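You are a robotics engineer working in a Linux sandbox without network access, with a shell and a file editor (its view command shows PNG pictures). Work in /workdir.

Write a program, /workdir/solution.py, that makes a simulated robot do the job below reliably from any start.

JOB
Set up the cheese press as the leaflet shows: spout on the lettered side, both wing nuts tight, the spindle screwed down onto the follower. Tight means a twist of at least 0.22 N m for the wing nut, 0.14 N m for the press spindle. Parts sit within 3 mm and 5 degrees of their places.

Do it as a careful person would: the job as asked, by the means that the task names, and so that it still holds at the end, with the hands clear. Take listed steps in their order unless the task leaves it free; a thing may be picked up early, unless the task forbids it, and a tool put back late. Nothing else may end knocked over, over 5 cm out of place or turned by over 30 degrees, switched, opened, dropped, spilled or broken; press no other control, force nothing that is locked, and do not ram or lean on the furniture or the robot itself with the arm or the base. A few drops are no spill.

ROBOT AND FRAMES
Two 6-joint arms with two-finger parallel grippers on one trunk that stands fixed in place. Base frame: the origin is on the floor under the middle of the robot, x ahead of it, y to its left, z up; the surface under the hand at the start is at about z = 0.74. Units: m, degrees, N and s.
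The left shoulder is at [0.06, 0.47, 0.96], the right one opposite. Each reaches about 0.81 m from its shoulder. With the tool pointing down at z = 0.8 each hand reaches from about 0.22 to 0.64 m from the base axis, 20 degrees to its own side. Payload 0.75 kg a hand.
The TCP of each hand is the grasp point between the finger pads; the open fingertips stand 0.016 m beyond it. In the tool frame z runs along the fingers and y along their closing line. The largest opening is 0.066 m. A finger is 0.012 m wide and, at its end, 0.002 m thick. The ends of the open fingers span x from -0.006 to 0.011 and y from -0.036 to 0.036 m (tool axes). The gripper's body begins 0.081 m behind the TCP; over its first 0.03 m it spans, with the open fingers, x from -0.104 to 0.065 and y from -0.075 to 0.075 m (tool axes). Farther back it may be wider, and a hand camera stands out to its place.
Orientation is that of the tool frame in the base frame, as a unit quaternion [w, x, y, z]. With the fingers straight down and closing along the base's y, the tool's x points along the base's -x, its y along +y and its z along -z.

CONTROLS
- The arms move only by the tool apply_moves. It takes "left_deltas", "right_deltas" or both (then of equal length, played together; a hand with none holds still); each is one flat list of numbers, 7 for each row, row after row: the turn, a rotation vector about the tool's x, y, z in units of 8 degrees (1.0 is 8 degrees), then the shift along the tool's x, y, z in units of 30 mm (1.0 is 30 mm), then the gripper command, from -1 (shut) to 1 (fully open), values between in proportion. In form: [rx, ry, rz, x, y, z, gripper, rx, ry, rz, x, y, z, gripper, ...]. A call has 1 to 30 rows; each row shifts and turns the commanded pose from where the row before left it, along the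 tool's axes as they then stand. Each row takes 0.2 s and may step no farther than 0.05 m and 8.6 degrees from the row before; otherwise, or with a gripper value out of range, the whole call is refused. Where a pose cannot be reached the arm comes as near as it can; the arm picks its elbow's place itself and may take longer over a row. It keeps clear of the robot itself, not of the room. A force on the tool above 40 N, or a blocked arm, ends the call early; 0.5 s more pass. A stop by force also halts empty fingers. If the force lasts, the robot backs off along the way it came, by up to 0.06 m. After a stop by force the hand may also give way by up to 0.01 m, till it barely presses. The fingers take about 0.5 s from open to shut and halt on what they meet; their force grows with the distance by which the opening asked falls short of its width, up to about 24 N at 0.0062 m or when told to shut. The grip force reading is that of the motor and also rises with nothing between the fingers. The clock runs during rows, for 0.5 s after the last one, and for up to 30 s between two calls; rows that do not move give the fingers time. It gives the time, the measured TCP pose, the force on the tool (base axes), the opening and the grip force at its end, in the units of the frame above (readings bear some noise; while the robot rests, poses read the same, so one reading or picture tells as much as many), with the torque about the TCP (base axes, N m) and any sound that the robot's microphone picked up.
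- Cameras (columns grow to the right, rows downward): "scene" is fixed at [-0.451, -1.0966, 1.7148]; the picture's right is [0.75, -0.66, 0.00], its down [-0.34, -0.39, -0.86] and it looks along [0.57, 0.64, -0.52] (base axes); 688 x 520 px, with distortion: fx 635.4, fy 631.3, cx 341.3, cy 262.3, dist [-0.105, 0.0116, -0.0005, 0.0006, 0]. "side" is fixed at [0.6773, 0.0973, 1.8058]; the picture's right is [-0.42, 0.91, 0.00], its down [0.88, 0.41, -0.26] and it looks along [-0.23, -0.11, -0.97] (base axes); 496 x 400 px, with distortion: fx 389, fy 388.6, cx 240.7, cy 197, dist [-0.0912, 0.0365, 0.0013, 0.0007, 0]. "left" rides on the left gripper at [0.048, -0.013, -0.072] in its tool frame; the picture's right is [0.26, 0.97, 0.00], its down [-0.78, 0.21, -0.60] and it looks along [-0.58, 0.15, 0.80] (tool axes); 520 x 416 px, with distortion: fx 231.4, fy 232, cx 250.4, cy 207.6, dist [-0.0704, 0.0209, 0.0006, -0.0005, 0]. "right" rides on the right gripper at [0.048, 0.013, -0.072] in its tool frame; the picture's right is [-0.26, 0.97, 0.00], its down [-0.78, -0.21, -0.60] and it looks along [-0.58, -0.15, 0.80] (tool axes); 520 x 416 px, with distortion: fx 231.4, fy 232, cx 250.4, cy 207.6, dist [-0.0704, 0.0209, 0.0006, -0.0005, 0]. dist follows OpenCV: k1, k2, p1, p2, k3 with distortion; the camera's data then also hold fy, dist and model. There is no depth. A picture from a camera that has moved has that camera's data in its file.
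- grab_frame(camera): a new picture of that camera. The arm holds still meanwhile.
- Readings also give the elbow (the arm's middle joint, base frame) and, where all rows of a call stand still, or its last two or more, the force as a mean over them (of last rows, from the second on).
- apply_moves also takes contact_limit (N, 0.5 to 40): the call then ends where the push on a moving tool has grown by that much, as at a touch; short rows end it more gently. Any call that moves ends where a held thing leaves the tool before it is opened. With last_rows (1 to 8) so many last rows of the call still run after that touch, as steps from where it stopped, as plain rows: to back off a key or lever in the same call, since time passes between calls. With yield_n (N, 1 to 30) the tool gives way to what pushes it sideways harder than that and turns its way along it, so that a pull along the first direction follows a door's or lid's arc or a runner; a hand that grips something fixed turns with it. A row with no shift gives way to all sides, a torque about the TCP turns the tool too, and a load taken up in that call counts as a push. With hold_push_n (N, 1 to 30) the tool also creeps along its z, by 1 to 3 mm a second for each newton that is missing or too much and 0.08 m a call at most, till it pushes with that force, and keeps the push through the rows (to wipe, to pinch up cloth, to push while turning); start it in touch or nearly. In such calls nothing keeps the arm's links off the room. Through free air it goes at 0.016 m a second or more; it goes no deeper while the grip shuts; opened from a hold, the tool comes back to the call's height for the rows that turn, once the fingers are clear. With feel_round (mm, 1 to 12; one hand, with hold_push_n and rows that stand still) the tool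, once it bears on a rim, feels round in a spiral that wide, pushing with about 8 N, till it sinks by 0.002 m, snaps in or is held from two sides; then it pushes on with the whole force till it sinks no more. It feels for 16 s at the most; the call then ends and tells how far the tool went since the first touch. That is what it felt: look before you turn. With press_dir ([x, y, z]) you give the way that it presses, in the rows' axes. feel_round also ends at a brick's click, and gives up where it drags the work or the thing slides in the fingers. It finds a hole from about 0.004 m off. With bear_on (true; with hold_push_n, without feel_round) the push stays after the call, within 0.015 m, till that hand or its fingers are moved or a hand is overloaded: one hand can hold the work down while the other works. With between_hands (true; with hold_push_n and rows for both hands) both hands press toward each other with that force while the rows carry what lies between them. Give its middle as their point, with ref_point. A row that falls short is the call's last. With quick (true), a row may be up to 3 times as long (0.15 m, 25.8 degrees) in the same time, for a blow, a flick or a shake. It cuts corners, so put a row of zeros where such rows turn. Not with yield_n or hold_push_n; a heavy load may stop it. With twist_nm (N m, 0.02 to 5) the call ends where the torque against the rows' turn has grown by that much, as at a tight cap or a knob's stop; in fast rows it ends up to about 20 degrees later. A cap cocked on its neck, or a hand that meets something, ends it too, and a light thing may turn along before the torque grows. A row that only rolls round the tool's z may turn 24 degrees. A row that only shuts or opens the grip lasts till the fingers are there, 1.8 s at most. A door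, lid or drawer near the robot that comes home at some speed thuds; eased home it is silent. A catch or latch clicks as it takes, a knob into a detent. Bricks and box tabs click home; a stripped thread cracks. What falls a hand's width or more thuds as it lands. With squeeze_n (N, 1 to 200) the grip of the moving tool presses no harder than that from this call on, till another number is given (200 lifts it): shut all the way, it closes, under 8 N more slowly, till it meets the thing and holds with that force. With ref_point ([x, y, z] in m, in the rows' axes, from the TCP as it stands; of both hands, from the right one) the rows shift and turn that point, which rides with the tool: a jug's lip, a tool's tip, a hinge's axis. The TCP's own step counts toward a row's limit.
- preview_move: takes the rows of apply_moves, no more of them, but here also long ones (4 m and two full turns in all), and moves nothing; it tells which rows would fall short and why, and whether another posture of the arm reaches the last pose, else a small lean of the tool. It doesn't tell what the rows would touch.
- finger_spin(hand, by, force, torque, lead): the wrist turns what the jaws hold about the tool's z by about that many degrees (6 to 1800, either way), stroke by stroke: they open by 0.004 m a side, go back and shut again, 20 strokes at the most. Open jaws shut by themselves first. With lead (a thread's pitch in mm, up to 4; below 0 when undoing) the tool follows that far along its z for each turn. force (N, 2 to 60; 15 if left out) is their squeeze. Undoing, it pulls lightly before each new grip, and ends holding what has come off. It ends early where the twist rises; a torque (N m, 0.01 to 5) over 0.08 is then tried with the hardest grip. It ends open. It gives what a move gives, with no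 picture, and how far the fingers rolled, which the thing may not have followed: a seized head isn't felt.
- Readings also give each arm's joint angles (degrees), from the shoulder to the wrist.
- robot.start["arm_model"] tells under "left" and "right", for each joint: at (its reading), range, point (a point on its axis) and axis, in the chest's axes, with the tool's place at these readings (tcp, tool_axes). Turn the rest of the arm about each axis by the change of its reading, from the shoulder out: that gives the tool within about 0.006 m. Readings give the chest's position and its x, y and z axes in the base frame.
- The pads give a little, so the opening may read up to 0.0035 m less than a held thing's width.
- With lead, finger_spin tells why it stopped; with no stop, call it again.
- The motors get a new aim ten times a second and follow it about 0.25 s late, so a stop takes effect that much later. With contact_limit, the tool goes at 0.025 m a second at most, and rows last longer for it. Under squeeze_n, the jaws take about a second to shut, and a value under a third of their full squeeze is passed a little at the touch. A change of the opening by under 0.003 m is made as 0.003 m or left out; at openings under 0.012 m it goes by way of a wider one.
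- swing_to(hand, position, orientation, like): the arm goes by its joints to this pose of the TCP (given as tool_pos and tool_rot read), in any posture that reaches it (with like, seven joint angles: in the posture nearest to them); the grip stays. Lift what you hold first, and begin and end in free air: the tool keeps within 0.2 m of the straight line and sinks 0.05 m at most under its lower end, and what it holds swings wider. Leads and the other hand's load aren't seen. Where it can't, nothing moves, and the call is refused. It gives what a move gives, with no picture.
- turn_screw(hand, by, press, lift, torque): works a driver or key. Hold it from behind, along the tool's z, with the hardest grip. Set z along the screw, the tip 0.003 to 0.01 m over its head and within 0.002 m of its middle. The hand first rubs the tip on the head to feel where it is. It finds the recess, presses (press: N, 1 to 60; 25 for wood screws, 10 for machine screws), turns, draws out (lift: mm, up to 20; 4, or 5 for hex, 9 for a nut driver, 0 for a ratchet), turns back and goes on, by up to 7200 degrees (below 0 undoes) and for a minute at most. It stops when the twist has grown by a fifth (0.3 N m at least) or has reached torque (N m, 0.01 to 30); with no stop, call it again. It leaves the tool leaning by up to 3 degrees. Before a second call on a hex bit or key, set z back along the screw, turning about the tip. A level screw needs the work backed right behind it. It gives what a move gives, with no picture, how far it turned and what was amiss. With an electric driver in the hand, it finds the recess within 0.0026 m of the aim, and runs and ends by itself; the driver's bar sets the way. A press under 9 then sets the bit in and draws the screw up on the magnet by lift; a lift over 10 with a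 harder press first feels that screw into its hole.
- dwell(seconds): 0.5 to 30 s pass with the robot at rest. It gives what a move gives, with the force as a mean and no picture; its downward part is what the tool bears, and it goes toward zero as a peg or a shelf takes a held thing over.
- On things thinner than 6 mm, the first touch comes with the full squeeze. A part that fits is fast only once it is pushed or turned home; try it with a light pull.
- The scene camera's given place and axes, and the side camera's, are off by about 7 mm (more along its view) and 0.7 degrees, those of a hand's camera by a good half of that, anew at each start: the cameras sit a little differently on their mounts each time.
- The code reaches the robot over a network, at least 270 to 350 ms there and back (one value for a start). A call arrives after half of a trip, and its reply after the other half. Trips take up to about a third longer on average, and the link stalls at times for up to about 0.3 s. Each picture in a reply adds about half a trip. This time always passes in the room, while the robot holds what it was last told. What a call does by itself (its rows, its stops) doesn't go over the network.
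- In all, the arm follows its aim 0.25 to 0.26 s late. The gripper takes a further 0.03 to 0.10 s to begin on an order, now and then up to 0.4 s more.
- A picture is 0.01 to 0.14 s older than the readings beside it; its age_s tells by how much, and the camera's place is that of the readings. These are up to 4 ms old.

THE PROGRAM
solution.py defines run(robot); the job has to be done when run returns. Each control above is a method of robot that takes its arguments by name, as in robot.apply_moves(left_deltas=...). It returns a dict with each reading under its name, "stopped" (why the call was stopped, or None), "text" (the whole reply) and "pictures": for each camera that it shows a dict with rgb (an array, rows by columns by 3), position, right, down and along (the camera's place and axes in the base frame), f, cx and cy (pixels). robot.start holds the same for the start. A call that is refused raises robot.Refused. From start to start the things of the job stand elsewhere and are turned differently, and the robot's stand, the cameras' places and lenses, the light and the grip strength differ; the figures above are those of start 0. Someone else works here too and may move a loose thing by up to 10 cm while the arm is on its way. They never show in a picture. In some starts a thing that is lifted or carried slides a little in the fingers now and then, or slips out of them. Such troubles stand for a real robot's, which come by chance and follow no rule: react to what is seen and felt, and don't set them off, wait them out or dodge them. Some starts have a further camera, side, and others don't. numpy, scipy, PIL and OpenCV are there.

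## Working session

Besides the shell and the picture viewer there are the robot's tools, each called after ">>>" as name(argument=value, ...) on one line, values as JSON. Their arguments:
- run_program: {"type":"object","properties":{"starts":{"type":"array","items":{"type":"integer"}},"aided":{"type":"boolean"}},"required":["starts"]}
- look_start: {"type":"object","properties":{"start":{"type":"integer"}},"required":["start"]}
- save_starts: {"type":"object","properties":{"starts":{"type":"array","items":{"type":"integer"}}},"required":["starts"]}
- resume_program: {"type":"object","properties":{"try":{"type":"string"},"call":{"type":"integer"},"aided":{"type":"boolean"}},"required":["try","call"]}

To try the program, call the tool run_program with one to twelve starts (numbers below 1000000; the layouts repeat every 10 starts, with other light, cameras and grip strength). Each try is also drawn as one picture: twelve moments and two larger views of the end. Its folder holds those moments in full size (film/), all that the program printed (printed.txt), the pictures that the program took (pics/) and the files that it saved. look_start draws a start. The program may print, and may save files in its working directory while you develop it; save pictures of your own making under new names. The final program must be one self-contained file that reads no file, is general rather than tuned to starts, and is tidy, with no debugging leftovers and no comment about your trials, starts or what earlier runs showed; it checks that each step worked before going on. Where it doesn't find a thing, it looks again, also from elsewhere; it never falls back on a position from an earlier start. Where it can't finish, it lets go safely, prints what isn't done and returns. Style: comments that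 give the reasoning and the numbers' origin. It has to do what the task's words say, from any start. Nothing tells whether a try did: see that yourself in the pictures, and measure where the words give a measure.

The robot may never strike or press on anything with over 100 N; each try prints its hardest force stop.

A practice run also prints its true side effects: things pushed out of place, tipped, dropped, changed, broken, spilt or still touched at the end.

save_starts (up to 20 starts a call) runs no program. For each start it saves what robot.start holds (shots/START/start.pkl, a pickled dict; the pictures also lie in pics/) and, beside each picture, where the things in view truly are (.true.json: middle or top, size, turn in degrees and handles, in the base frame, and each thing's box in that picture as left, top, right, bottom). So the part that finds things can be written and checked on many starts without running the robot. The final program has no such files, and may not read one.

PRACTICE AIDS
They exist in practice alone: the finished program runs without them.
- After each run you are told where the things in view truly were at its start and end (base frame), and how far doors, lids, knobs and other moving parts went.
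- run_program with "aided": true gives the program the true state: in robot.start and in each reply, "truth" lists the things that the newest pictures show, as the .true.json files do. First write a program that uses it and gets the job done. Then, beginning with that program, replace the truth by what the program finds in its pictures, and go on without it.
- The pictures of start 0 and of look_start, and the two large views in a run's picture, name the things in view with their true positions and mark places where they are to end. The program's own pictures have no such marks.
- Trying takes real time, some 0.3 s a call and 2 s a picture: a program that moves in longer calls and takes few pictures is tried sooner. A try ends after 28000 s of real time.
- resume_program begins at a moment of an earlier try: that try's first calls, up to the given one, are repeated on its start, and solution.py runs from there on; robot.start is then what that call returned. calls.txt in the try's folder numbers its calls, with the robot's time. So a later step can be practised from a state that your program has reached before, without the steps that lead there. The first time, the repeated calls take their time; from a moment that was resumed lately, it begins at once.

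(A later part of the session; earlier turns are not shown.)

```bash
cd /workdir; cat src/c_view.py src/d_hand.py
```

```text
# ---------------------------------------------------------------- pictures

# The best twist; what the picture alone says of it, in information form; how many edge points, and what part fit.
Fit = namedtuple('Fit', 'twist information pull points quality')
NO_FIT = Fit(np.zeros(6), np.zeros((6, 6)), np.zeros(6), 0, 0)
EDGE_WAYS = 8
BORDER = 64


class View:
    """One picture of a hand camera. Its pose is kept up to date by the filter."""

    def __init__(self, picture, camera):
        self.camera = camera
        self.image = cv2.GaussianBlur(picture['rgb'].astype(np.float32), (0, 0), 0.6)
        self.size = np.array(self.image.shape[1::-1])
        self.focal = np.array([picture['f'], picture.get('fy', picture['f'])])
        self.centre = np.array([picture['cx'], picture['cy']])
        self.distortion = np.array(picture.get('dist', np.zeros(5)), float)
        self.covered = np.zeros(self.image.shape[:2], bool)
        self.maps, self.fits = {}, {}

    @property
    def eye(self):
        return self.camera.pose[:3, 3]

    def project(self, points):
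        """Pixels of the points; those behind or far beside the camera come out beside the picture."""
        local = place(inv(self.camera.pose), points)
        x, y = np.moveaxis(np.clip(local[..., :2] / np.maximum(local[..., 2:], 1e-6), -2, 2), -1, 0)
        k1, k2, p1, p2, k3 = self.distortion
        r2 = x * x + y * y
        radial = 1 + r2 * (k1 + r2 * (k2 + r2 * k3))
        return self.centre + self.focal * np.stack([x * radial + 2 * p1 * x * y + p2 * (r2 + 2 * x * x),
                                                    y * radial + 2 * p2 * x * y + p1 * (r2 + 2 * y * y)], -1)

    def rays(self, pixels):
        plane = cv2.undistortPoints(((pixels - self.centre) / self.focal).reshape(-1, 1, 2), np.eye(3), self.distortion)
        return np.c_[plane[:, 0], np.ones(len(plane))] @ self.camera.pose[:3, :3].T

    def at_height(self, pixels, z):
        rays = self.rays(np.asarray(pixels, float))
        return self.eye + rays * (z - self.eye[2]) / np.minimum(rays[:, 2:], -1e-3)

    def cover(self, shape, pose):
        """Marks the pixels that show this shape (the fingers), so that its edges are not taken for a part's."""
        columns, rows = (np.arange(2, n, 4.0) for n in self.size)
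        far = self.eye + self.rays(np.stack(np.meshgrid(columns, rows), -1))
        hidden = shape.hides(place(inv(pose), far), place(inv(pose), self.eye), 0.0005)
        self.covered = cv2.resize(hidden.reshape(len(rows), -1).astype(np.float32), self.size) > 0.2

    def free(self, pixels):
        index = np.clip(pixels.round().astype(int), 0, self.size - 1)
        return ((pixels > 3) & (pixels < self.size - 4)).all(-1) & ~self.covered[index[..., 1], index[..., 0]]

    def sample(self, pixels, layer=None):
        flat = pixels.reshape(len(pixels), -1, 2).astype(np.float32)
        values = cv2.remap(self.image if layer is None else layer, flat, None, cv2.INTER_LINEAR,
                           borderMode=cv2.BORDER_REPLICATE)
        return values.reshape(pixels.shape[:-1] + values.shape[2:])

    def outline(self, shape, pose, blockers=()):
        """The shape's visible edge points in the room, their pixels and the edges' normals in the picture."""
        eye = place(inv(pose), self.eye)
        local, ways = shape.outline(eye)
        points = place(pose, shape.rounded(local, ways, eye))
        pixels = self.project(points)
        seen = np.flatnonzero(self.free(pixels))
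        seen = seen[~shape.hides(local[seen], eye)]
        for other, other_pose in blockers:
            seen = seen[~other.hides(place(inv(other_pose), points[seen]), place(inv(other_pose), self.eye), 0.0005)]
        along = self.project(points[seen] + 1e-4 * ways[seen] @ pose[:3, :3].T) - pixels[seen]
        along /= norm(along, axis=1, keepdims=True) + 1e-12
        return points[seen], pixels[seen], along[:, ::-1] * [1, -1]

    def flow(self, points, about):
        """How the points' pixels move with a twist about that point: (points, 2, 6)."""
        steps = np.stack([self.project(points + 1e-6 * axis) - self.project(points) for axis in (X, Y, Z)], -1) * 1e6
        return np.concatenate([steps, np.cross((points - about)[:, None], steps)], -1)

    def nearest_edges(self, pixels, normals, reach):
        """For each pixel the offset along its normal to the most likely edge, and that edge's contrast."""
        offsets = np.arange(-reach - 1, reach + 1.01, 0.5)
        track = pixels[:, None] + normals[:, None] * offsets[:, None]
        colours = sum(self.sample(track + k * normals[:, None, ::-1] * [1, -1]) for k in (-1, 0, 1)) / 3
        slope = norm(colours[:, 2:] - colours[:, :-2], axis=2)
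        before, here, after = slope[:, :-2], slope[:, 1:-1], slope[:, 2:]
        found = offsets[2:-2] + np.clip(0.25 * (before - after) / np.minimum(before - 2 * here + after, -1e-6), -1, 1)
        # Contrast counts against the brightness; the 25 keeps the grain of dark places from passing as edges.
        contrast = (here >= before) * (here > after) * here / (colours[:, 2:-2].mean(2) + 25)
        best = np.arange(len(pixels)), (np.minimum(contrast, 0.25) * np.exp(-(found / reach) ** 2)).argmax(1)
        return found[best], contrast[best]

    def edge_maps(self, level=0):
        """For each of some directions, how near every pixel is to such an edge (0 to 255), with a border.

        With each level the edges are spread twice as wide."""
        if level not in self.maps:
            if level:
                size = 2 ** level + 1
                maps = [cv2.blur(cv2.dilate(edge, np.ones((size - 2, size - 2))), (size, size)) for edge in self.edge_maps(level - 1)]
            else:
                gx, gy = (cv2.Sobel(self.image, -1, *order) / 8 for order in ((1, 0), (0, 1)))
                slopes = [norm(gx * float(np.cos(a)) + gy * float(np.sin(a)), axis=2) for a in np.arange(EDGE_WAYS) * np.pi / EDGE_WAYS]
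                edges = [10 * (slopes[k] - slopes[k - EDGE_WAYS // 2]) / (self.image.mean(2) + 25) for k in range(EDGE_WAYS)]
                maps = [self.bordered(cv2.GaussianBlur(np.clip(edge, 0, 1), (0, 0), 1.0), 0.15) for edge in edges]
            self.maps[level] = np.array(maps)
        return self.maps[level]

    def bordered(self, layer, unknown):
        return (255 * np.pad(np.where(self.covered, unknown, layer), BORDER, constant_values=unknown)).astype(np.uint8)

    def index(self, pixels):
        return np.clip(pixels.round().astype(int) + BORDER, 0, self.size + 2 * BORDER - 1)

    def colours(self):
        """Every pixel's colour against the green table's; where little of that shows, as this camera last saw it."""
        if 'colours' not in self.maps:
            red, green, blue = np.moveaxis(np.log(self.image + 8), -1, 0)
            colours = np.dstack([red - green, blue - green, green])
            pixels = self.project(np.mgrid[0.22:0.8:0.01, -0.6:0.6:0.01, TABLE:1].reshape(3, -1).T)
            table = colours[tuple(pixels[self.free(pixels)].round().astype(int).T[::-1])]
            table = table[(table[:, 0] < -0.07) & (table[:, 1] < 0)]
            if len(table) > 150 or not hasattr(self.camera, 'table'):
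                self.camera.table = np.median(table, 0)
            self.maps['colours'] = colours - self.camera.table
        return self.maps['colours']

    def edge_scores(self, pixels, normals, level=0):
        index = self.index(pixels)
        way = np.round(np.arctan2(normals[..., 1], normals[..., 0]) / np.pi * EDGE_WAYS).astype(int) % EDGE_WAYS
        return self.edge_maps(level)[way, index[..., 1], index[..., 0]].mean(-1) / 255

    def fit(self, shape, pose, covariance, blockers=()):
        """The twist of the shape that lays its edges on the picture's, given how uncertain the pose is."""
        root = np.linalg.cholesky(covariance + 1e-12 * np.eye(6))
        points, pixels, normals = self.outline(shape, pose, blockers)
        if len(points) < 12:
            return NO_FIT
        some = slice(0, None, len(points) // 150 + 1)
        pixels, normals, flow = pixels[some], normals[some], self.flow(points[some], pose[:3, 3]) @ root
        doubt = np.percentile(norm(np.einsum('ni,nij->nj', normals, flow), axis=1), 70)
        fits, draw = [], np.random.default_rng(0)
        while len(fits) < (4 if doubt > 1 else 1) and all(fit.quality < 0.9 for _, fit in fits):
            # Where the edges may be pixels away, draw likely twists and home in on those that score best.
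            best, width = np.zeros((1, 6)), 1.3 * (doubt > 1)
            while width * doubt > 0.4:
                tries = np.vstack([best, best[draw.integers(len(best), size=900)] + width * draw.normal(size=(900, 6))])
                level = int(np.clip(np.log2(width * doubt) - len(fits) % 2 - 0.5, 0, 3))
                scores = self.edge_scores(pixels + np.moveaxis(flow @ tries.T, -1, 0), normals, level)
                best, width = tries[np.argsort(0.004 * (tries ** 2).sum(1) - scores)[:12]], 0.6 * width
            units, fit = self.refine(shape, pose, root, best[0], blockers)
            fits.append((fit.quality - 0.004 * units @ units, fit))
        return max(fits, key=lambda scored: scored[0])[1]

    def refine(self, shape, pose, root, units, blockers):
        """Gauss-Newton with ever shorter searches, in units of the prior's spread.

        Neighbouring points share their errors, so all together count as no more than 20 measurements of 0.5 px."""
        for reach in (4, 3, 3, 2, 2):
            points, pixels, normals = self.outline(shape, nudged(pose, root @ units), blockers)
            if len(points) < 12:
                return units, NO_FIT
            rows = np.einsum('ni,nij->nj', normals, self.flow(points, pose[:3, 3] + (root @ units)[:3]))
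            offsets, contrast = self.nearest_edges(pixels, normals, reach)
            weights = np.clip(contrast / 0.1, 0, 1) * (contrast > 0.03) / (1 + (offsets / (0.3 * reach)) ** 2) ** 2
            weights *= min(1, 20 / (weights.sum() + 1e-9)) / 0.5 ** 2
            information = rows.T @ (rows * weights[:, None])
            pull = information @ root @ units + rows.T @ (weights * offsets)
            units = np.linalg.solve(np.eye(6) + root.T @ information @ root, root.T @ pull)
        return units, Fit(root @ units, information, pull, len(points), np.mean((abs(offsets) < 1) & (contrast > 0.03)))


# ------------------------------------------------------------------ filter

class Thing:
    """Something with a pose in its parent's frame. Its errors are a twist in the parent's axes."""
    unknowns, lost = 6, False

    def __init__(self, name, shape=None, parent=None, local=np.eye(4)):
        self.name, self.shape, self.parent, self.local = name, shape, parent, local

    @property
    def pose(self):
        return self.parent.pose @ self.local if self.parent else self.local

    def effect(self, about):
        """The twist about that point of the room which each of the unknowns causes."""
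        axes = self.parent.pose[:3, :3] if self.parent else np.eye(3)
        return np.block([[axes, cross_matrix(self.pose[:3, 3] - about) @ axes], [np.zeros((3, 3)), axes]])

    def correct(self, step):
        self.local = nudged(self.local, step)


class Linkage(Thing):
    """An arm's true tool pose. Each joint is off its reading by an offset, a sag and a play that gravity takes up."""
    unknowns = 18
    # In degrees, and degrees for each N m: the sizes that the robot's description and calibration pictures give.
    SPREAD = np.array([1, 1, 1, 2.5, 2.5, 2.5, 0, 0.06, 0.1, 0.6, 0.6, 0.6, 0, 0, 0, 0.12, 0.12, 0.12])

    def __init__(self, side):
        super().__init__(side + ' arm')
        self.side, self.errors = side, np.zeros(18)

    def basis(self, angles):
        torques = gravity_torques(self.side, angles)
        return np.hstack([np.eye(6), np.diag(torques), np.diag(np.tanh(torques / 0.05))])

    def set(self, angles):
        self.angles, self.terms = angles, self.basis(angles)
        self.correct(0)

    def effect(self, about):
        return np.radians(np.hstack([np.cross(self.axes, about - self.pivots), self.axes]).T) @ self.terms

    def correct(self, step):
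        self.errors = self.errors + step
        self.axes, self.pivots, self.local = chain(self.side, self.angles + self.terms @ self.errors)


class Filter:
    """One Kalman filter for both arms' errors, the cameras' mounts and all parts' poses."""

    def __init__(self):
        self.slots, self.covariance = {}, np.zeros((0, 0))

    def put(self, thing, deviations):
        """Takes the thing in, or forgets how it was measured; it is now known this well."""
        if thing not in self.slots:
            self.slots[thing] = slice(len(self.covariance), len(self.covariance) + thing.unknowns)
            self.covariance = np.pad(self.covariance, (0, thing.unknowns))
        self.fade(thing, 0, deviations)
        return thing

    def fade(self, thing, keep, deviations):
        slot = self.slots[thing]
        self.covariance[slot] *= keep
        self.covariance[:, slot] *= keep
        self.covariance[slot, slot] += np.diag(np.square(deviations))

    def effect(self, thing, about):
        matrix = np.zeros((6, len(self.covariance)))
        while thing:
            matrix[:, self.slots[thing]] = thing.effect(about)
            thing = thing.parent
        return matrix

    def relative(self, thing, other):
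        """How the unknowns move the thing against the other, and the covariance of that twist."""
        about = thing.pose[:3, 3]
        matrix = self.effect(thing, about) - self.effect(other, about)
        return matrix, matrix @ self.covariance @ matrix.T

    def learn(self, thing, other, fit):
        """Takes in a fit of the thing against the other."""
        matrix, covariance = self.relative(thing, other)
        shared = self.covariance @ matrix.T
        gain = shared @ inv(np.eye(6) + fit.information @ covariance)
        self.covariance -= gain @ fit.information @ shared.T
        self.covariance = (self.covariance + self.covariance.T) / 2
        for each, slot in self.slots.items():
            each.correct(gain[slot] @ fit.pull)


# ------------------------------------------------------------------- hands

# What the joint errors do not explain: it changes over about 25 degrees of joint travel.
HAND_SLACK = spread([0.7, 0.7, 0.9], [0.25, 0.25, 0.15])
MOUNT_SLACK = spread(3, 0.4)
FULL_GAP = 0.066
# A command never runs farther ahead of a joint than this (degrees); the motors are at their limit by then.
MOST_TRAIL = 2.5
# Degrees that each joint gives for each N m, from the readings while the hand pushes on something fixed.
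GIVE = np.array([0.75, 0.2, 0.24, 0.74, 1.5, 5.5])


def camera_pose(picture):
    pose = shift(picture['position'])
    pose[:3, :3] = Rotation.from_matrix(np.array([picture[axis] for axis in ('right', 'down', 'along')]).T).as_matrix()
    return pose


class Hand(Thing):
    """One arm with its gripper and camera. Poses are true ones; angles are as the motors read them."""

    def __init__(self, robot, belief, side):
        super().__init__(side, GRIPPER, belief.put(Linkage(side), Linkage.SPREAD))
        self.robot, self.belief, self.side = robot, belief, side
        belief.put(self, HAND_SLACK)
        self.parent.set(self.read_angles(robot.start))
        self.take(robot.start)
        mount = inv(self.read_pose(robot.start)) @ camera_pose(robot.start['pictures'][side])
        self.camera = belief.put(Thing(side + ' camera', None, self, mount), MOUNT_SLACK)
        self.command, self.opening = self.angles - self.friction(self.angles)[0], self.gap
        self.held = self.grasp = None

    @property
    def angles(self):
        return self.parent.angles

    def read_pose(self, reply):
        pose = shift(reply[self.side + '_tool_pos'])
        pose[:3, :3] = Rotation.from_quat(np.roll(reply[self.side + '_tool_rot'], -1)).as_matrix()
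        return pose

    def read_angles(self, reply):
        """From the tool's pose, which is read more finely than the joints are."""
        coarse = np.delete(reply[self.side + '_joint angles'], 2) * JOINT_SIGN[self.side]
        fine = joint_angles(self.side, self.read_pose(reply))
        return fine if fine is not None and abs(fine - coarse).max() < 3 else coarse

    def take(self, reply):
        self.moved_to(self.read_angles(reply))
        self.gap = reply[self.side + '_finger_gap']
        self.force = np.array(reply[self.side + '_wrist_force'])
        self.torque = -self.read_pose(reply)[:3, 2] @ reply[self.side + '_ft_torque']

    def moved_to(self, angles):
        travel = abs(angles - self.angles).max()
        keep = np.exp(-travel / 25 - 0.04 * min(travel, 1))
        self.local = nudged(np.eye(4), keep * twist_between(np.eye(4), self.local))
        self.belief.fade(self, keep, np.sqrt(1 - keep ** 2) * HAND_SLACK)
        self.parent.set(angles)

    def picture(self):
        view = View(self.robot.grab_frame(camera=self.side)['pictures'][self.side], self.camera)
        view.hand, view.angles = self, self.angles
        if self.gap > 0.055 and not self.held:
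            self.sight_fingers(view)
        view.cover(fingers_shape(round(self.gap, 3)), self.pose)
        return view

    def sight_fingers(self, view):
        """The open fingers tell where on the gripper the camera sits."""
        covariance = self.belief.relative(self, self.camera)[1]
        if covariance[:3, :3].trace() > 0.0005 ** 2:
            fit = view.fit(finger_edges(self.gap), self.pose, covariance)
            if fit.quality > 0.6:
                self.belief.learn(self, self.camera, fit)

    def aim(self, pose):
        """The motor angles that bring the tool truly to the pose, or None."""
        angles = joint_angles(self.side, pose @ inv(self.local))
        if angles is None or (angles < JOINT_LOW).any() or (angles > JOINT_HIGH).any():
            return None
        return angles - self.parent.basis(angles) @ self.parent.errors

    def friction(self, angles):
        """A joint rests within a band round its command: the band's middle and half width, in degrees."""
        torques = gravity_torques(self.side, angles)
        return (np.array([0, 0.45, 0.45, 0, 0, 0]) + np.array([0, 0.07, 0, 2, 0.5, 0]) * torques,
                np.array([0.12, 0.35, 0.42, 0.27, 0.27, 0.22]) + np.array([0, 0.055, 0, 0, 0, 0]) * abs(torques))

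    def send(self, commands, **options):
        """Commands these motor angles one after the other. Returns why the robot stopped early, or None."""
        rows, last = [], chain(self.side, self.command)[2]
        for command in commands:
            pose = chain(self.side, command)[2]
            step = twist_between(np.eye(4), inv(last) @ pose).round(9)
            rows.append([*np.degrees(step[3:]) / 8, *step[:3] / 0.03, 2 * self.opening / FULL_GAP - 1])
            last = pose
        for first in range(0, len(rows), 30):
            deltas = np.clip(rows[first:first + 30], -9, [9] * 6 + [1]).ravel().tolist()
            try:
                reply = self.robot.apply_moves(**{self.side + '_deltas': deltas}, **options)
            except self.robot.Refused as refusal:
                raise Trouble(f'a move was refused: {refusal}') from refusal
            self.take(reply)
            stopped = reply['stopped']
            self.command = self.angles - self.friction(self.angles)[0] if stopped else commands[first:first + 30][-1]
            if self.held and self.gap < self.grasp.width / 2:
                self.held.lost = True
                raise Trouble(f'the {self.held.name} slipped out of the fingers')
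            if stopped:
                return stopped
        return None

    def follow(self, path, touching=False, **options):
        """Moves through these motor angles, leading each joint by the friction that it has to overcome.

        In free air the command ends in the middle of the friction band, where the joints do not creep."""
        middle, half = self.friction(self.angles)
        start = last = self.angles
        trail, commands = np.clip(start - self.command - middle, -MOST_TRAIL, MOST_TRAIL), []
        for angles in path:
            middle, half = self.friction(angles)
            way = np.sign(angles - last)
            due = np.clip(abs(angles - last) / 0.06 - 0.3, 0, 1) * (-way * trail < half)
            trail = trail + due * (-way * half - trail)
            commands.append(angles - middle - trail)
            last = angles
        commands += [commands[-1]] * 2 + [last - middle] * (not touching)
        stopped = self.send(subdivided([self.command] + commands, self.side), **options)
        if not stopped and not touching:
            # Only changes of the command matter, so loads and model errors are dropped from the reckoning here.
            trail = np.where(abs(self.angles - start) > 2, 0, self.angles - self.command - middle)
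            self.command = self.angles - middle - np.clip(trail, -half, half)
        return stopped

    def line(self, goal, step=0.012):
        """Motor angles along the straight way to the pose."""
        start = self.pose
        twist = twist_between(start, goal)
        count = int(max(norm(twist[:3]) / step, np.degrees(norm(twist[3:])) / 4)) + 1
        path = [self.aim(nudged(start, twist * k / count)) for k in range(1, count + 1)]
        if path[-1] is None:
            raise Trouble(f'the {self.side} hand does not reach {goal[:3, 3].round(3)}')
        return [angles for angles in path if angles is not None]

    def move(self, goal, step=0.012, **options):
        return self.follow(self.line(goal, step), **options)

    def settle(self, goal, within=0.001, point=np.zeros(3), tries=6):
        """Corrects until that point of the tool is so near its goal; the joints stick and slip by about 1 mm."""
        for _ in range(tries):
            error = twist_between(self.pose @ shift(point), goal @ shift(point))
            if norm(error[:3]) < within and np.degrees(norm(error[3:])) < max(0.8, 500 * within):
                return True
            if self.move(goal):
                break
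        return False

    def sinking(self):
        """The degrees by which the joints turn while the tool sinks by 2 mm."""
        return self.line(raised(self.pose, -0.002))[-1] - self.line(self.pose)[-1]

    def ways(self):
        """The ways (1 or -1) in which the joints are to arrive from above; those that hardly turn follow gravity."""
        return np.where(self.sinking() > -0.1, 1, -1)

    def dab(self, goal, ways, rise):
        """Rises to so far over the pose and comes down to it, with the joints arriving in these ways.

        Each joint is first drawn back by more than its friction band. Where the tool lands then repeats to about
        0.5 mm, so a miss can be allowed for."""
        path = np.array([self.line(raised(goal, height), 1)[-1] for height in np.linspace(rise, 0, round(rise / 0.002) + 1)])
        path = path[-1] + ways * np.minimum(ways * (path - path[-1]), 0)
        middle, half = self.friction(path[-1])
        top, down = path[0] - middle - ways * (1.45 * half + 0.2), path - middle + ways * half
        self.send(subdivided([self.command, top, top, *np.linspace(top, down[0], 4)[:-1], *down, down[-1]], self.side))

    def levers(self):
        """The torque on each joint for each N that pushes the tool up."""
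        axes, pivots, tool = chain(self.side, self.angles)
        return np.cross(axes, tool[:3, 3] - pivots)[:, 2]

    def loaded(self, angles, force):
        """The command with which the arm sinks to these angles against that force, without wandering sideways."""
        middle, half = self.friction(angles)
        return angles - middle + np.clip(self.sinking() / 0.06, -1, 1) * half - GIVE * self.levers() * force

    def press(self, goal, most, slack=0.0, pivot=None):
        """Goes on straight down to the pose, pushing with up to about so many N; returns the height that is left.

        Within the slack of the goal, a stall is taken for the end. Higher up, an edge may have caught in a bore;
        the tool is then rocked by 2 degrees about the pivot, if one is given."""
        stiffness = 1 / np.radians(GIVE @ self.levers() ** 2)
        lead = self.command - self.loaded(self.angles, 0)
        force, drift, rock, stalls = 0, np.zeros(3), np.eye(4), 0
        for _ in range(80):
            height = self.pose[2, 3] - goal[2, 3]
            # A step that is not followed adds 6 N at the most.
            step = min(min(most, 6) / stiffness, height + slack + 0.001)
            aim = rock @ raised(goal, height - step)
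            command = self.loaded(self.line(shift(-drift) @ aim)[-1], force) + lead
            stopped = self.send(np.linspace(self.command, command, 4)[1:])
            left = self.pose[2, 3] - goal[2, 3]
            stalled, needed = height - left < 0.2 * step, max(0, force + 0.7 * stiffness * (step - height + left))
            drift = np.clip(drift + 0.5 * (self.pose - aim)[:3, 3], -0.006, 0.006) * [1, 1, 0]
            say('  press', ((self.pose - goal)[:3, 3] * 1000).round(1), round(force, 1), self.force, self.gap, stalls)
            # The force reading holds up to 6 N of the joints' friction, and at 40 N the robot backs off.
            if needed < force or needed < most and self.force[2] < min(most + 6, 30):
                force = needed
            elif stalled and pivot is not None and stalls < 8:
                stalls += 1
                rock = shift(pivot) @ turn(place(turn(Z, 100 * stalls), X), 2) @ shift(-pivot)
            elif stalled:
                break
            if stopped or left < (slack if stalled else 0.0005 - slack):
                break
        return left

    def relax(self, keep=0.0):
        """Takes back what the command has run ahead of the arm, but for this part of the friction band."""
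        middle, half = self.friction(self.angles)
        rest = self.angles - middle
        self.send(subdivided([self.command, np.clip(self.command, rest - keep * half, rest + keep * half)], self.side))

    def grip(self, opening):
        self.opening = min(opening, FULL_GAP)
        self.send([self.command])

    def roll(self, end, step, **options):
        """Rolls the wrist to that angle in rows of up to so many degrees."""
        count = int(abs(end - self.command[5]) / step - 1e-6) + 1
        return self.send(np.linspace(self.command, [*self.command[:5], end], count + 1)[1:], **options)


def subdivided(path, side):
    """The path after its first point, with points put in so that no row exceeds 35 mm or 7.5 degrees."""
    result = []
    for start, end in zip(path, path[1:]):
        twist = twist_between(chain(side, start)[2], chain(side, end)[2])
        count = int(max(norm(twist[:3]) / 0.035, np.degrees(norm(twist[3:])) / 7.5, abs(end - start).max() / 12)) + 1
        result += list(np.linspace(start, end, count + 1)[1:])
    return result
```

```bash
cd /workdir; cat src/e_find.py src/f_scene.py
```

```text
# ---------------------------------------------------------- finding things

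def grid(*axes):
    return np.array(list(itertools.product(*axes)))


def round_about(radius, *heights):
    return np.array([place(turn(Z, angle), np.array([radius, 0, z])) for z in heights for angle in range(0, 360, 40)])


# Colours are log(red / green), log(blue / green) and log(green), each less the table's, which takes out the light
# and the camera's cast: their measured mean and spread. Then points that show in that colour, the part of the edges
# that fits at the least when the pose is right, the ways in which the thing can lie (turns about x and about its own
# axis), and by how many degrees it may be off these. Large things come first, since they calibrate the arms.
Looks = namedtuple('Looks', 'colour spread core quality rests tumble', defaults=([(0, 0)], 0))
LOOKS = {
    'base': Looks((0.35, -0.1, 0.27), (0.06, 0.07, 0.25),
                  grid(np.linspace(-0.11, 0.11, 6), (-0.07, -0.02, 0.02, 0.07), [BASE_TOP]), 0.78),
    'board': Looks((0.36, -0.09, -0.25), (0.07, 0.08, 0.35),
                   grid(np.linspace(-0.1, 0.1, 6), (-0.08, -0.02, 0.02, 0.08), [BOARD_TOP]), 0.68),
    'leaflet': Looks((0.29, 0.08, 0.55), (0.08, 0.1, 0.3),
                     np.array([(x, 0.506 * z, z) for x in np.linspace(-0.2, 0.2, 7) for z in (0.006, 0.085, 0.16)]), 0.6),
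    'mold': Looks((0.22, 0.05, 0.22), (0.08, 0.12, 0.35), round_about(0.043, 0.01, 0.045, 0.08), 0.72),
    'tray': Looks((0.19, 0.15, 0.28), (0.06, 0.07, 0.3),
                  np.vstack([round_about(0.052, 0.01), round_about(0.03, 0.003),
                             grid(both(0.005), (-0.075, -0.088, -0.1), [0.008])]), 0.6),
    'crossbar': Looks((0.59, -0.25, -0.12), (0.08, 0.09, 0.3), grid(np.linspace(-0.11, 0.11, 8), both(0.011), [0.015]), 0.8),
    'follower': Looks((0.57, -0.19, -0.3), (0.08, 0.11, 0.3),
                      np.vstack([round_about(0.038, 0.006), round_about(0.013, 0.04)]), 0.72),
    'tube': Looks((0.27, 0, -0.4), (0.12, 0.15, 0.5), grid([0], [0], np.linspace(0.01, 0.115, 8)), 0.8),
    'washer': Looks((-0.22, 0.58, -0.3), (0.16, 0.18, 0.35), round_about(0.009, 0.003), 0.7),
    'nut': Looks((0.39, -0.85, -0.1), (0.13, 0.28, 0.6),
                 np.array([(sign * x, 0, z) for sign in SIGNS
                           for x, z in ((0.004, 0.004), (0.004, 0.011), (0.012, 0.011), (0.018, 0.012), (0.018, 0.018))]),
                 0.68, [(0, 0), *itertools.product((90, 126), (-17, 0, 17))], 8),
    'spindle': Looks((0.2, 0.2, -1), (0.14, 0.14, 0.45), round_about(0.015, 0.064), 0.66, [(90, 0), (73, 0), (180, 0)], 2)}
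# The turns about x in which the things that stood at the start can also come to rest once they have been dropped.
FALLEN = {'tube': 90, 'crossbar': 90, 'mold': 90, 'follower': 126.7, 'tray': 180}
PAIRS = 'tube', 'washer', 'nut'
# The middle of the part of the table that the arms reach, and its half widths.
FIELD = (0.53, -0.03), (0.36, 0.68)


def fallen_looks(kind):
    looks = LOOKS[kind]
    if kind not in FALLEN:
        return looks
    return looks._replace(rests=[(0, 0), (FALLEN[kind], 0)], tumble=2, quality=min(looks.quality, 0.7))


@functools.lru_cache(None)
def template(shape, bearing, height):
    """48 of the edge points that show from this direction (in steps of 15 degrees), and a point beside each."""
    eye = shape.middle + place(turn(Z, 15 * bearing) @ turn(Y, -15 * height), 0.3 * X)
    points, ways = shape.outline(eye)
    seen = np.flatnonzero(~shape.hides(points, eye))
    some = seen[np.linspace(0, len(seen) - 1, 48).astype(int)]
    return np.array([points[some], points[some] + 1e-4 * ways[some]])


def placed(poses, points):
    """The points, or a set of points for each, under each of many poses."""
    return points @ poses[:, :3, :3].swapaxes(1, 2) + poses[:, None, :3, 3]


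# A thing found: how convincing it is, the view, and its pose in the camera's frame.
Sighting = namedtuple('Sighting', 'merit view local')


class Search:
    """Looks for one kind of thing in one picture: colours suggest poses, edges and colours together pick the best."""

    def __init__(self, view, kind, looks, known, chance):
        self.view, self.kind, self.shape, self.looks, self.known, self.chance = view, kind, SHAPES[kind], looks, known, chance
        self.plates = [thing for thing in known if thing.name in PLATES and (self.shape.radius < 0.07 or looks.tumble)]
        self.likeness = np.exp(-(((view.colours() - self.looks.colour) / self.looks.spread) ** 2).sum(2) / 3)
        self.bordered = view.bordered(self.likeness, 0.3)

    def middles(self, poses):
        return placed(poses, self.shape.middle[None])[:, 0]

    def settled(self, poses):
        """The poses lowered onto the table, or onto the base, the board or a stand on it where they are over one."""
        floor = np.full(len(poses), TABLE)
        for plate in self.plates:
            over = place(inv(plate.pose), self.middles(poses))[:, :2]
            floor[(abs(over) < PLATES[plate.name][0]).all(1)] = TABLE + PLATES[plate.name][1]
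            if (plate.name, self.kind) == ('board', 'washer'):
                floor[norm(over[:, None] - STANDS, axis=2).min(1) < 0.016] = TABLE + STAND_TOP
        poses[:, 2, 3] = floor - ((poses[:, 2, :3] @ self.shape.skin[::3].T).min(1) if self.looks.tumble else 0)
        return poses

    def suggestions(self, count=4000):
        """Poses that put some point of the core on some pixel of the right colour, over the table."""
        pixels = grid(*[np.arange(1, size, 2) for size in self.view.size])
        weights = cv2.erode(self.likeness * ~self.view.covered, np.ones((2, 2)))[pixels[:, 1], pixels[:, 0]] ** 3
        spots = self.view.at_height(pixels, TABLE + self.shape.middle[2])
        weights = weights * (abs(spots[:, :2] - FIELD[0]) < FIELD[1]).all(1) + 1e-12
        pixels = pixels[self.chance.choice(len(pixels), count, p=weights / weights.sum())]
        rests = np.array(self.looks.rests)[self.chance.integers(len(self.looks.rests), size=count)]
        poses = np.tile(np.eye(4), (count, 1, 1))
        poses[:, :3, :3] = Rotation.from_euler('ZXZ', np.c_[self.chance.uniform(0, 360, count), rests], True).as_matrix()
        core = self.looks.core[self.chance.integers(len(self.looks.core), size=(count, 1))]
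        for _ in range(3):
            points = placed(self.settled(poses), core)[:, 0]
            poses[:, :3, 3] += self.view.at_height(pixels, points[:, 2:]) - points
        return self.settled(poses[(abs(poses[:, :2, 3] - FIELD[0]) < FIELD[1]).all(1)])

    def colour_scores(self, poses):
        index = self.view.index(self.view.project(placed(poses, self.looks.core)))
        return self.bordered[index[..., 1], index[..., 0]].mean(1) / 255

    def scores(self, poses, level=0):
        x, y, z = (np.einsum('nij,ni->nj', poses[:, :3, :3], self.view.eye - poses[:, :3, 3]) - self.shape.middle).T
        steps = (np.degrees([np.arctan2(y, x), np.arctan2(z, np.hypot(x, y))]) / 15).round().astype(int).T
        points = np.array([template(self.shape, *step) for step in steps.tolist()])
        pixels, beside = (self.view.project(placed(poses, points[:, k])) for k in (0, 1))
        return self.view.edge_scores(pixels, (beside - pixels)[..., ::-1] * [1, -1], level) + 0.7 * self.colour_scores(poses)

    def improved(self, poses):
        """Scatters copies round the best poses, ever more closely; returns the best score and pose."""
        pixel = norm(self.view.eye - poses[0, :3, 3]) / self.view.focal[0]
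        for width, level in ((5, 2), (4, 2), (3, 1), (2, 1), (1.3, 0), (0.8, 0)):
            copies = poses[self.chance.integers(len(poses), size=200)]
            middles = self.middles(copies)
            turns = self.chance.normal(size=(200, 3)) * [self.looks.tumble / 20, self.looks.tumble / 20, 1]
            turns *= min(0.3, width * pixel / self.shape.radius)
            copies[:, :3, :3] = Rotation.from_rotvec(turns).as_matrix() @ copies[:, :3, :3]
            copies[:, :3, 3] += middles - self.middles(copies) + self.chance.normal(0, 0.7 * width * pixel, (200, 3))
            poses = np.vstack([poses, self.settled(copies)])
            scores = self.scores(poses, level)
            poses = poses[np.argsort(-scores)[:8]]
        return scores.max(), poses[0]

    def vacant(self, pose, least):
        middle = place(pose, self.shape.middle)
        return all(norm(middle - place(thing.pose, thing.shape.middle)) > 0.016
                   and clearance(self.shape, pose, thing.shape, thing.pose, 0) > least
                   for thing in self.known if thing not in self.plates)

    def candidates(self):
        """The best poses from a few different places and turns, best first."""
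        poses, results = self.suggestions(), []
        colours = self.colour_scores(poses)
        poses = poses[np.argsort(-colours)[:min(1500, (colours > 0.35).sum())]]
        poses = poses[np.argsort(-self.scores(poses, 2))] if len(poses) else poses
        while len(poses) and len(results) < 5:
            apart = norm(placed(poses, self.looks.core) - place(poses[0], self.looks.core), axis=2).mean(1) / self.shape.radius
            away = norm(self.middles(poses) - self.middles(poses[:1]), axis=1) / self.shape.radius
            if self.vacant(poses[0], -0.012):
                results.append(self.improved(poses[apart < 0.3][:8]))
                poses = poses[(apart > 0.3) & ((away > 0.5) | (len(results) < 3))]
            else:
                poses = poses[away > 0.3]
        return [pose for _, pose in sorted(results, key=lambda result: -result[0]) if self.vacant(pose, -0.006)]

    def sightings(self, slack):
        """The candidates whose edges truly fit, given so much slack; whole, near and clear ones count most."""
        found, blockers = [], [(thing.shape, thing.pose) for thing in self.known]
        for pose in self.candidates()[:3]:
            eye = place(inv(pose), self.view.eye)
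            if norm(eye) < 0.48 + self.shape.radius:
                fit = self.view.fit(self.shape, pose, np.diag(slack ** 2), blockers)
                pose = nudged(pose, fit.twist)
                shown = fit.points / np.sum(~self.shape.hides(self.shape.outline(eye)[0], eye))
                if fit.quality > self.looks.quality and shown > 0.45:
                    merit = fit.quality + self.scores(pose[None])[0] + 0.3 * shown - norm(eye)
                    found.append(Sighting(merit, self.view, inv(self.view.camera.pose) @ pose))
        return found


# ---------------------------------------------------------------- planning

def strain(side, tool):
    """Near 0 for a pose that the arm takes with ease, 1 at a joint's limit, infinite beyond."""
    angles = joint_angles(side, tool)
    margins = -1 if angles is None else np.minimum(angles - JOINT_LOW, JOINT_HIGH - angles)
    return np.exp(-margins / 15).sum() if np.min(margins) > 3 else np.inf


def cheapest(options):
    """Of (rough cost, function for the rest of the cost, result), the result that costs least, or None."""
    least, best = np.inf, None
    for rough, rest, result in sorted(options, key=lambda option: option[0]):
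        if rough >= least:
            break
        cost = rough + rest()
        if cost < least:
            least, best = cost, result
    return best


def rest_angles(side):
    """Drawn in and high, beside the work."""
    return joint_angles(side, shift(SHOULDER[side] + [0.24, 0, 0.1]) @ pointing(0, 0))


class Planner:
    """Knows what stands where, and finds free poses and ways for the hands."""

    def __init__(self, robot):
        self.robot, self.belief, self.things, self.tips = robot, Filter(), [], []
        self.hands = self.left, self.right = [Hand(robot, self.belief, side) for side in ('left', 'right')]
        self.chance = np.random.default_rng(0)

    def other(self, hand):
        return self.right if hand is self.left else self.left

    def obstacles(self, hand, ignore=(), other_hand=True):
        other = self.other(hand)
        return ([(thing.shape, thing.pose) for thing in self.things if thing is not hand.held and thing not in ignore]
                + [(ROOM, np.eye(4))] + [(GRIPPER, other.pose), (fingers_shape(round(other.gap, 3)), other.pose)] * other_hand)

    def room_at(self, hand, angles, obstacles, gap=None, load=None, table=True):
        """The least clearance of gripper, forearm, fingers and load (a shape and its pose in the tool frame).

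        The gripper's size is known less well than the fingers' is, so 8 mm are taken off its clearance."""
        _, pivots, tool = chain(hand.side, angles + hand.parent.terms @ hand.parent.errors)
        parts = [(GRIPPER, tool, 0.008), (fingers_shape(round(hand.gap if gap is None else gap, 3)), tool, 0)]
        if load:
            parts.append((load[0], tool @ load[1], 0))
        forearm = np.linspace(pivots[2], pivots[3], 12)
        least = min(place(pose, shape.skin)[:, 2].min() - TABLE for shape, pose, _ in parts[:3 if table else 1])
        for other, other_pose in obstacles:
            least = min(least, other.distance(place(inv(other_pose), forearm)) - 0.045,
                        *[clearance(shape, pose, other, other_pose) - doubt for shape, pose, doubt in parts])
        return least

    def way_to(self, hand, goal):
        """A free way in joint space: straight if it can be, else by one or two points that lie higher."""
        obstacles, start = self.obstacles(hand), hand.angles
        load = hand.held and (hand.held.shape, hand.held.local)
        room = functools.partial(self.room_at, hand, obstacles=obstacles, load=load)
        ends = [(chain(hand.side, angles)[2][:3, 3], room(angles)) for angles in (start, goal)]

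        def free(angles):
            # 2 cm cover what the arm cuts off its corners; near the ends there is only what the ends have.
            here = chain(hand.side, angles)[2][:3, 3]
            return room(angles) > min(0.02, *[0.7 * least - 0.002 + 0.1 * norm(here - point) for point, least in ends])

        def higher(angles, height):
            tool = shift(0, 0, height) @ chain(hand.side, angles)[2]
            for inwards in np.arange(0, 0.3, 0.02):
                result = hand.aim(shift(inwards * (SHOULDER[hand.side] - tool[:3, 3]) * [1, 1, 0]) @ tool)
                if result is not None:
                    return result
            return angles

        plain = [[], *[[higher((start + goal) / 2, h)] for h in (0.05, 0.12)],
                 *[[higher(start, a), higher(goal, b)] for a, b in itertools.product((0.04, 0.1, 0.2), repeat=2)]]
        chancy = ([np.clip(higher(end, self.chance.uniform(0, 0.25)) + self.chance.normal(0, [12, 10, 12, 10, 10, 20]),
                           JOINT_LOW, JOINT_HIGH) for end in (start, goal)] for _ in range(150))
        for stops in itertools.chain(plain, chancy):
            path = subdivided([start, *stops, goal], hand.side)
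            if all(map(free, stops + path[2::3] + path[1::3] + path[::3])):
                return path
        return None

    def travel(self, hand, goal):
        """Goes to a pose, or to motor angles, round whatever stands between."""
        angles = hand.aim(goal) if goal.ndim == 2 else goal
        path = None if angles is None else self.way_to(hand, angles)
        if path is None:
            raise Trouble(f'no free way for the {hand.side} hand')
        # Shorter first and last steps, so that neither the arm nor its load is jerked.
        path = [(2 * hand.angles + path[0]) / 3, *path[:-1], (2 * path[-1] + [hand.angles, *path][-2]) / 3, path[-1]]
        stopped = hand.follow(path)
        if stopped:
            raise Trouble(f'the {hand.side} hand was stopped on its way: {stopped}')
```

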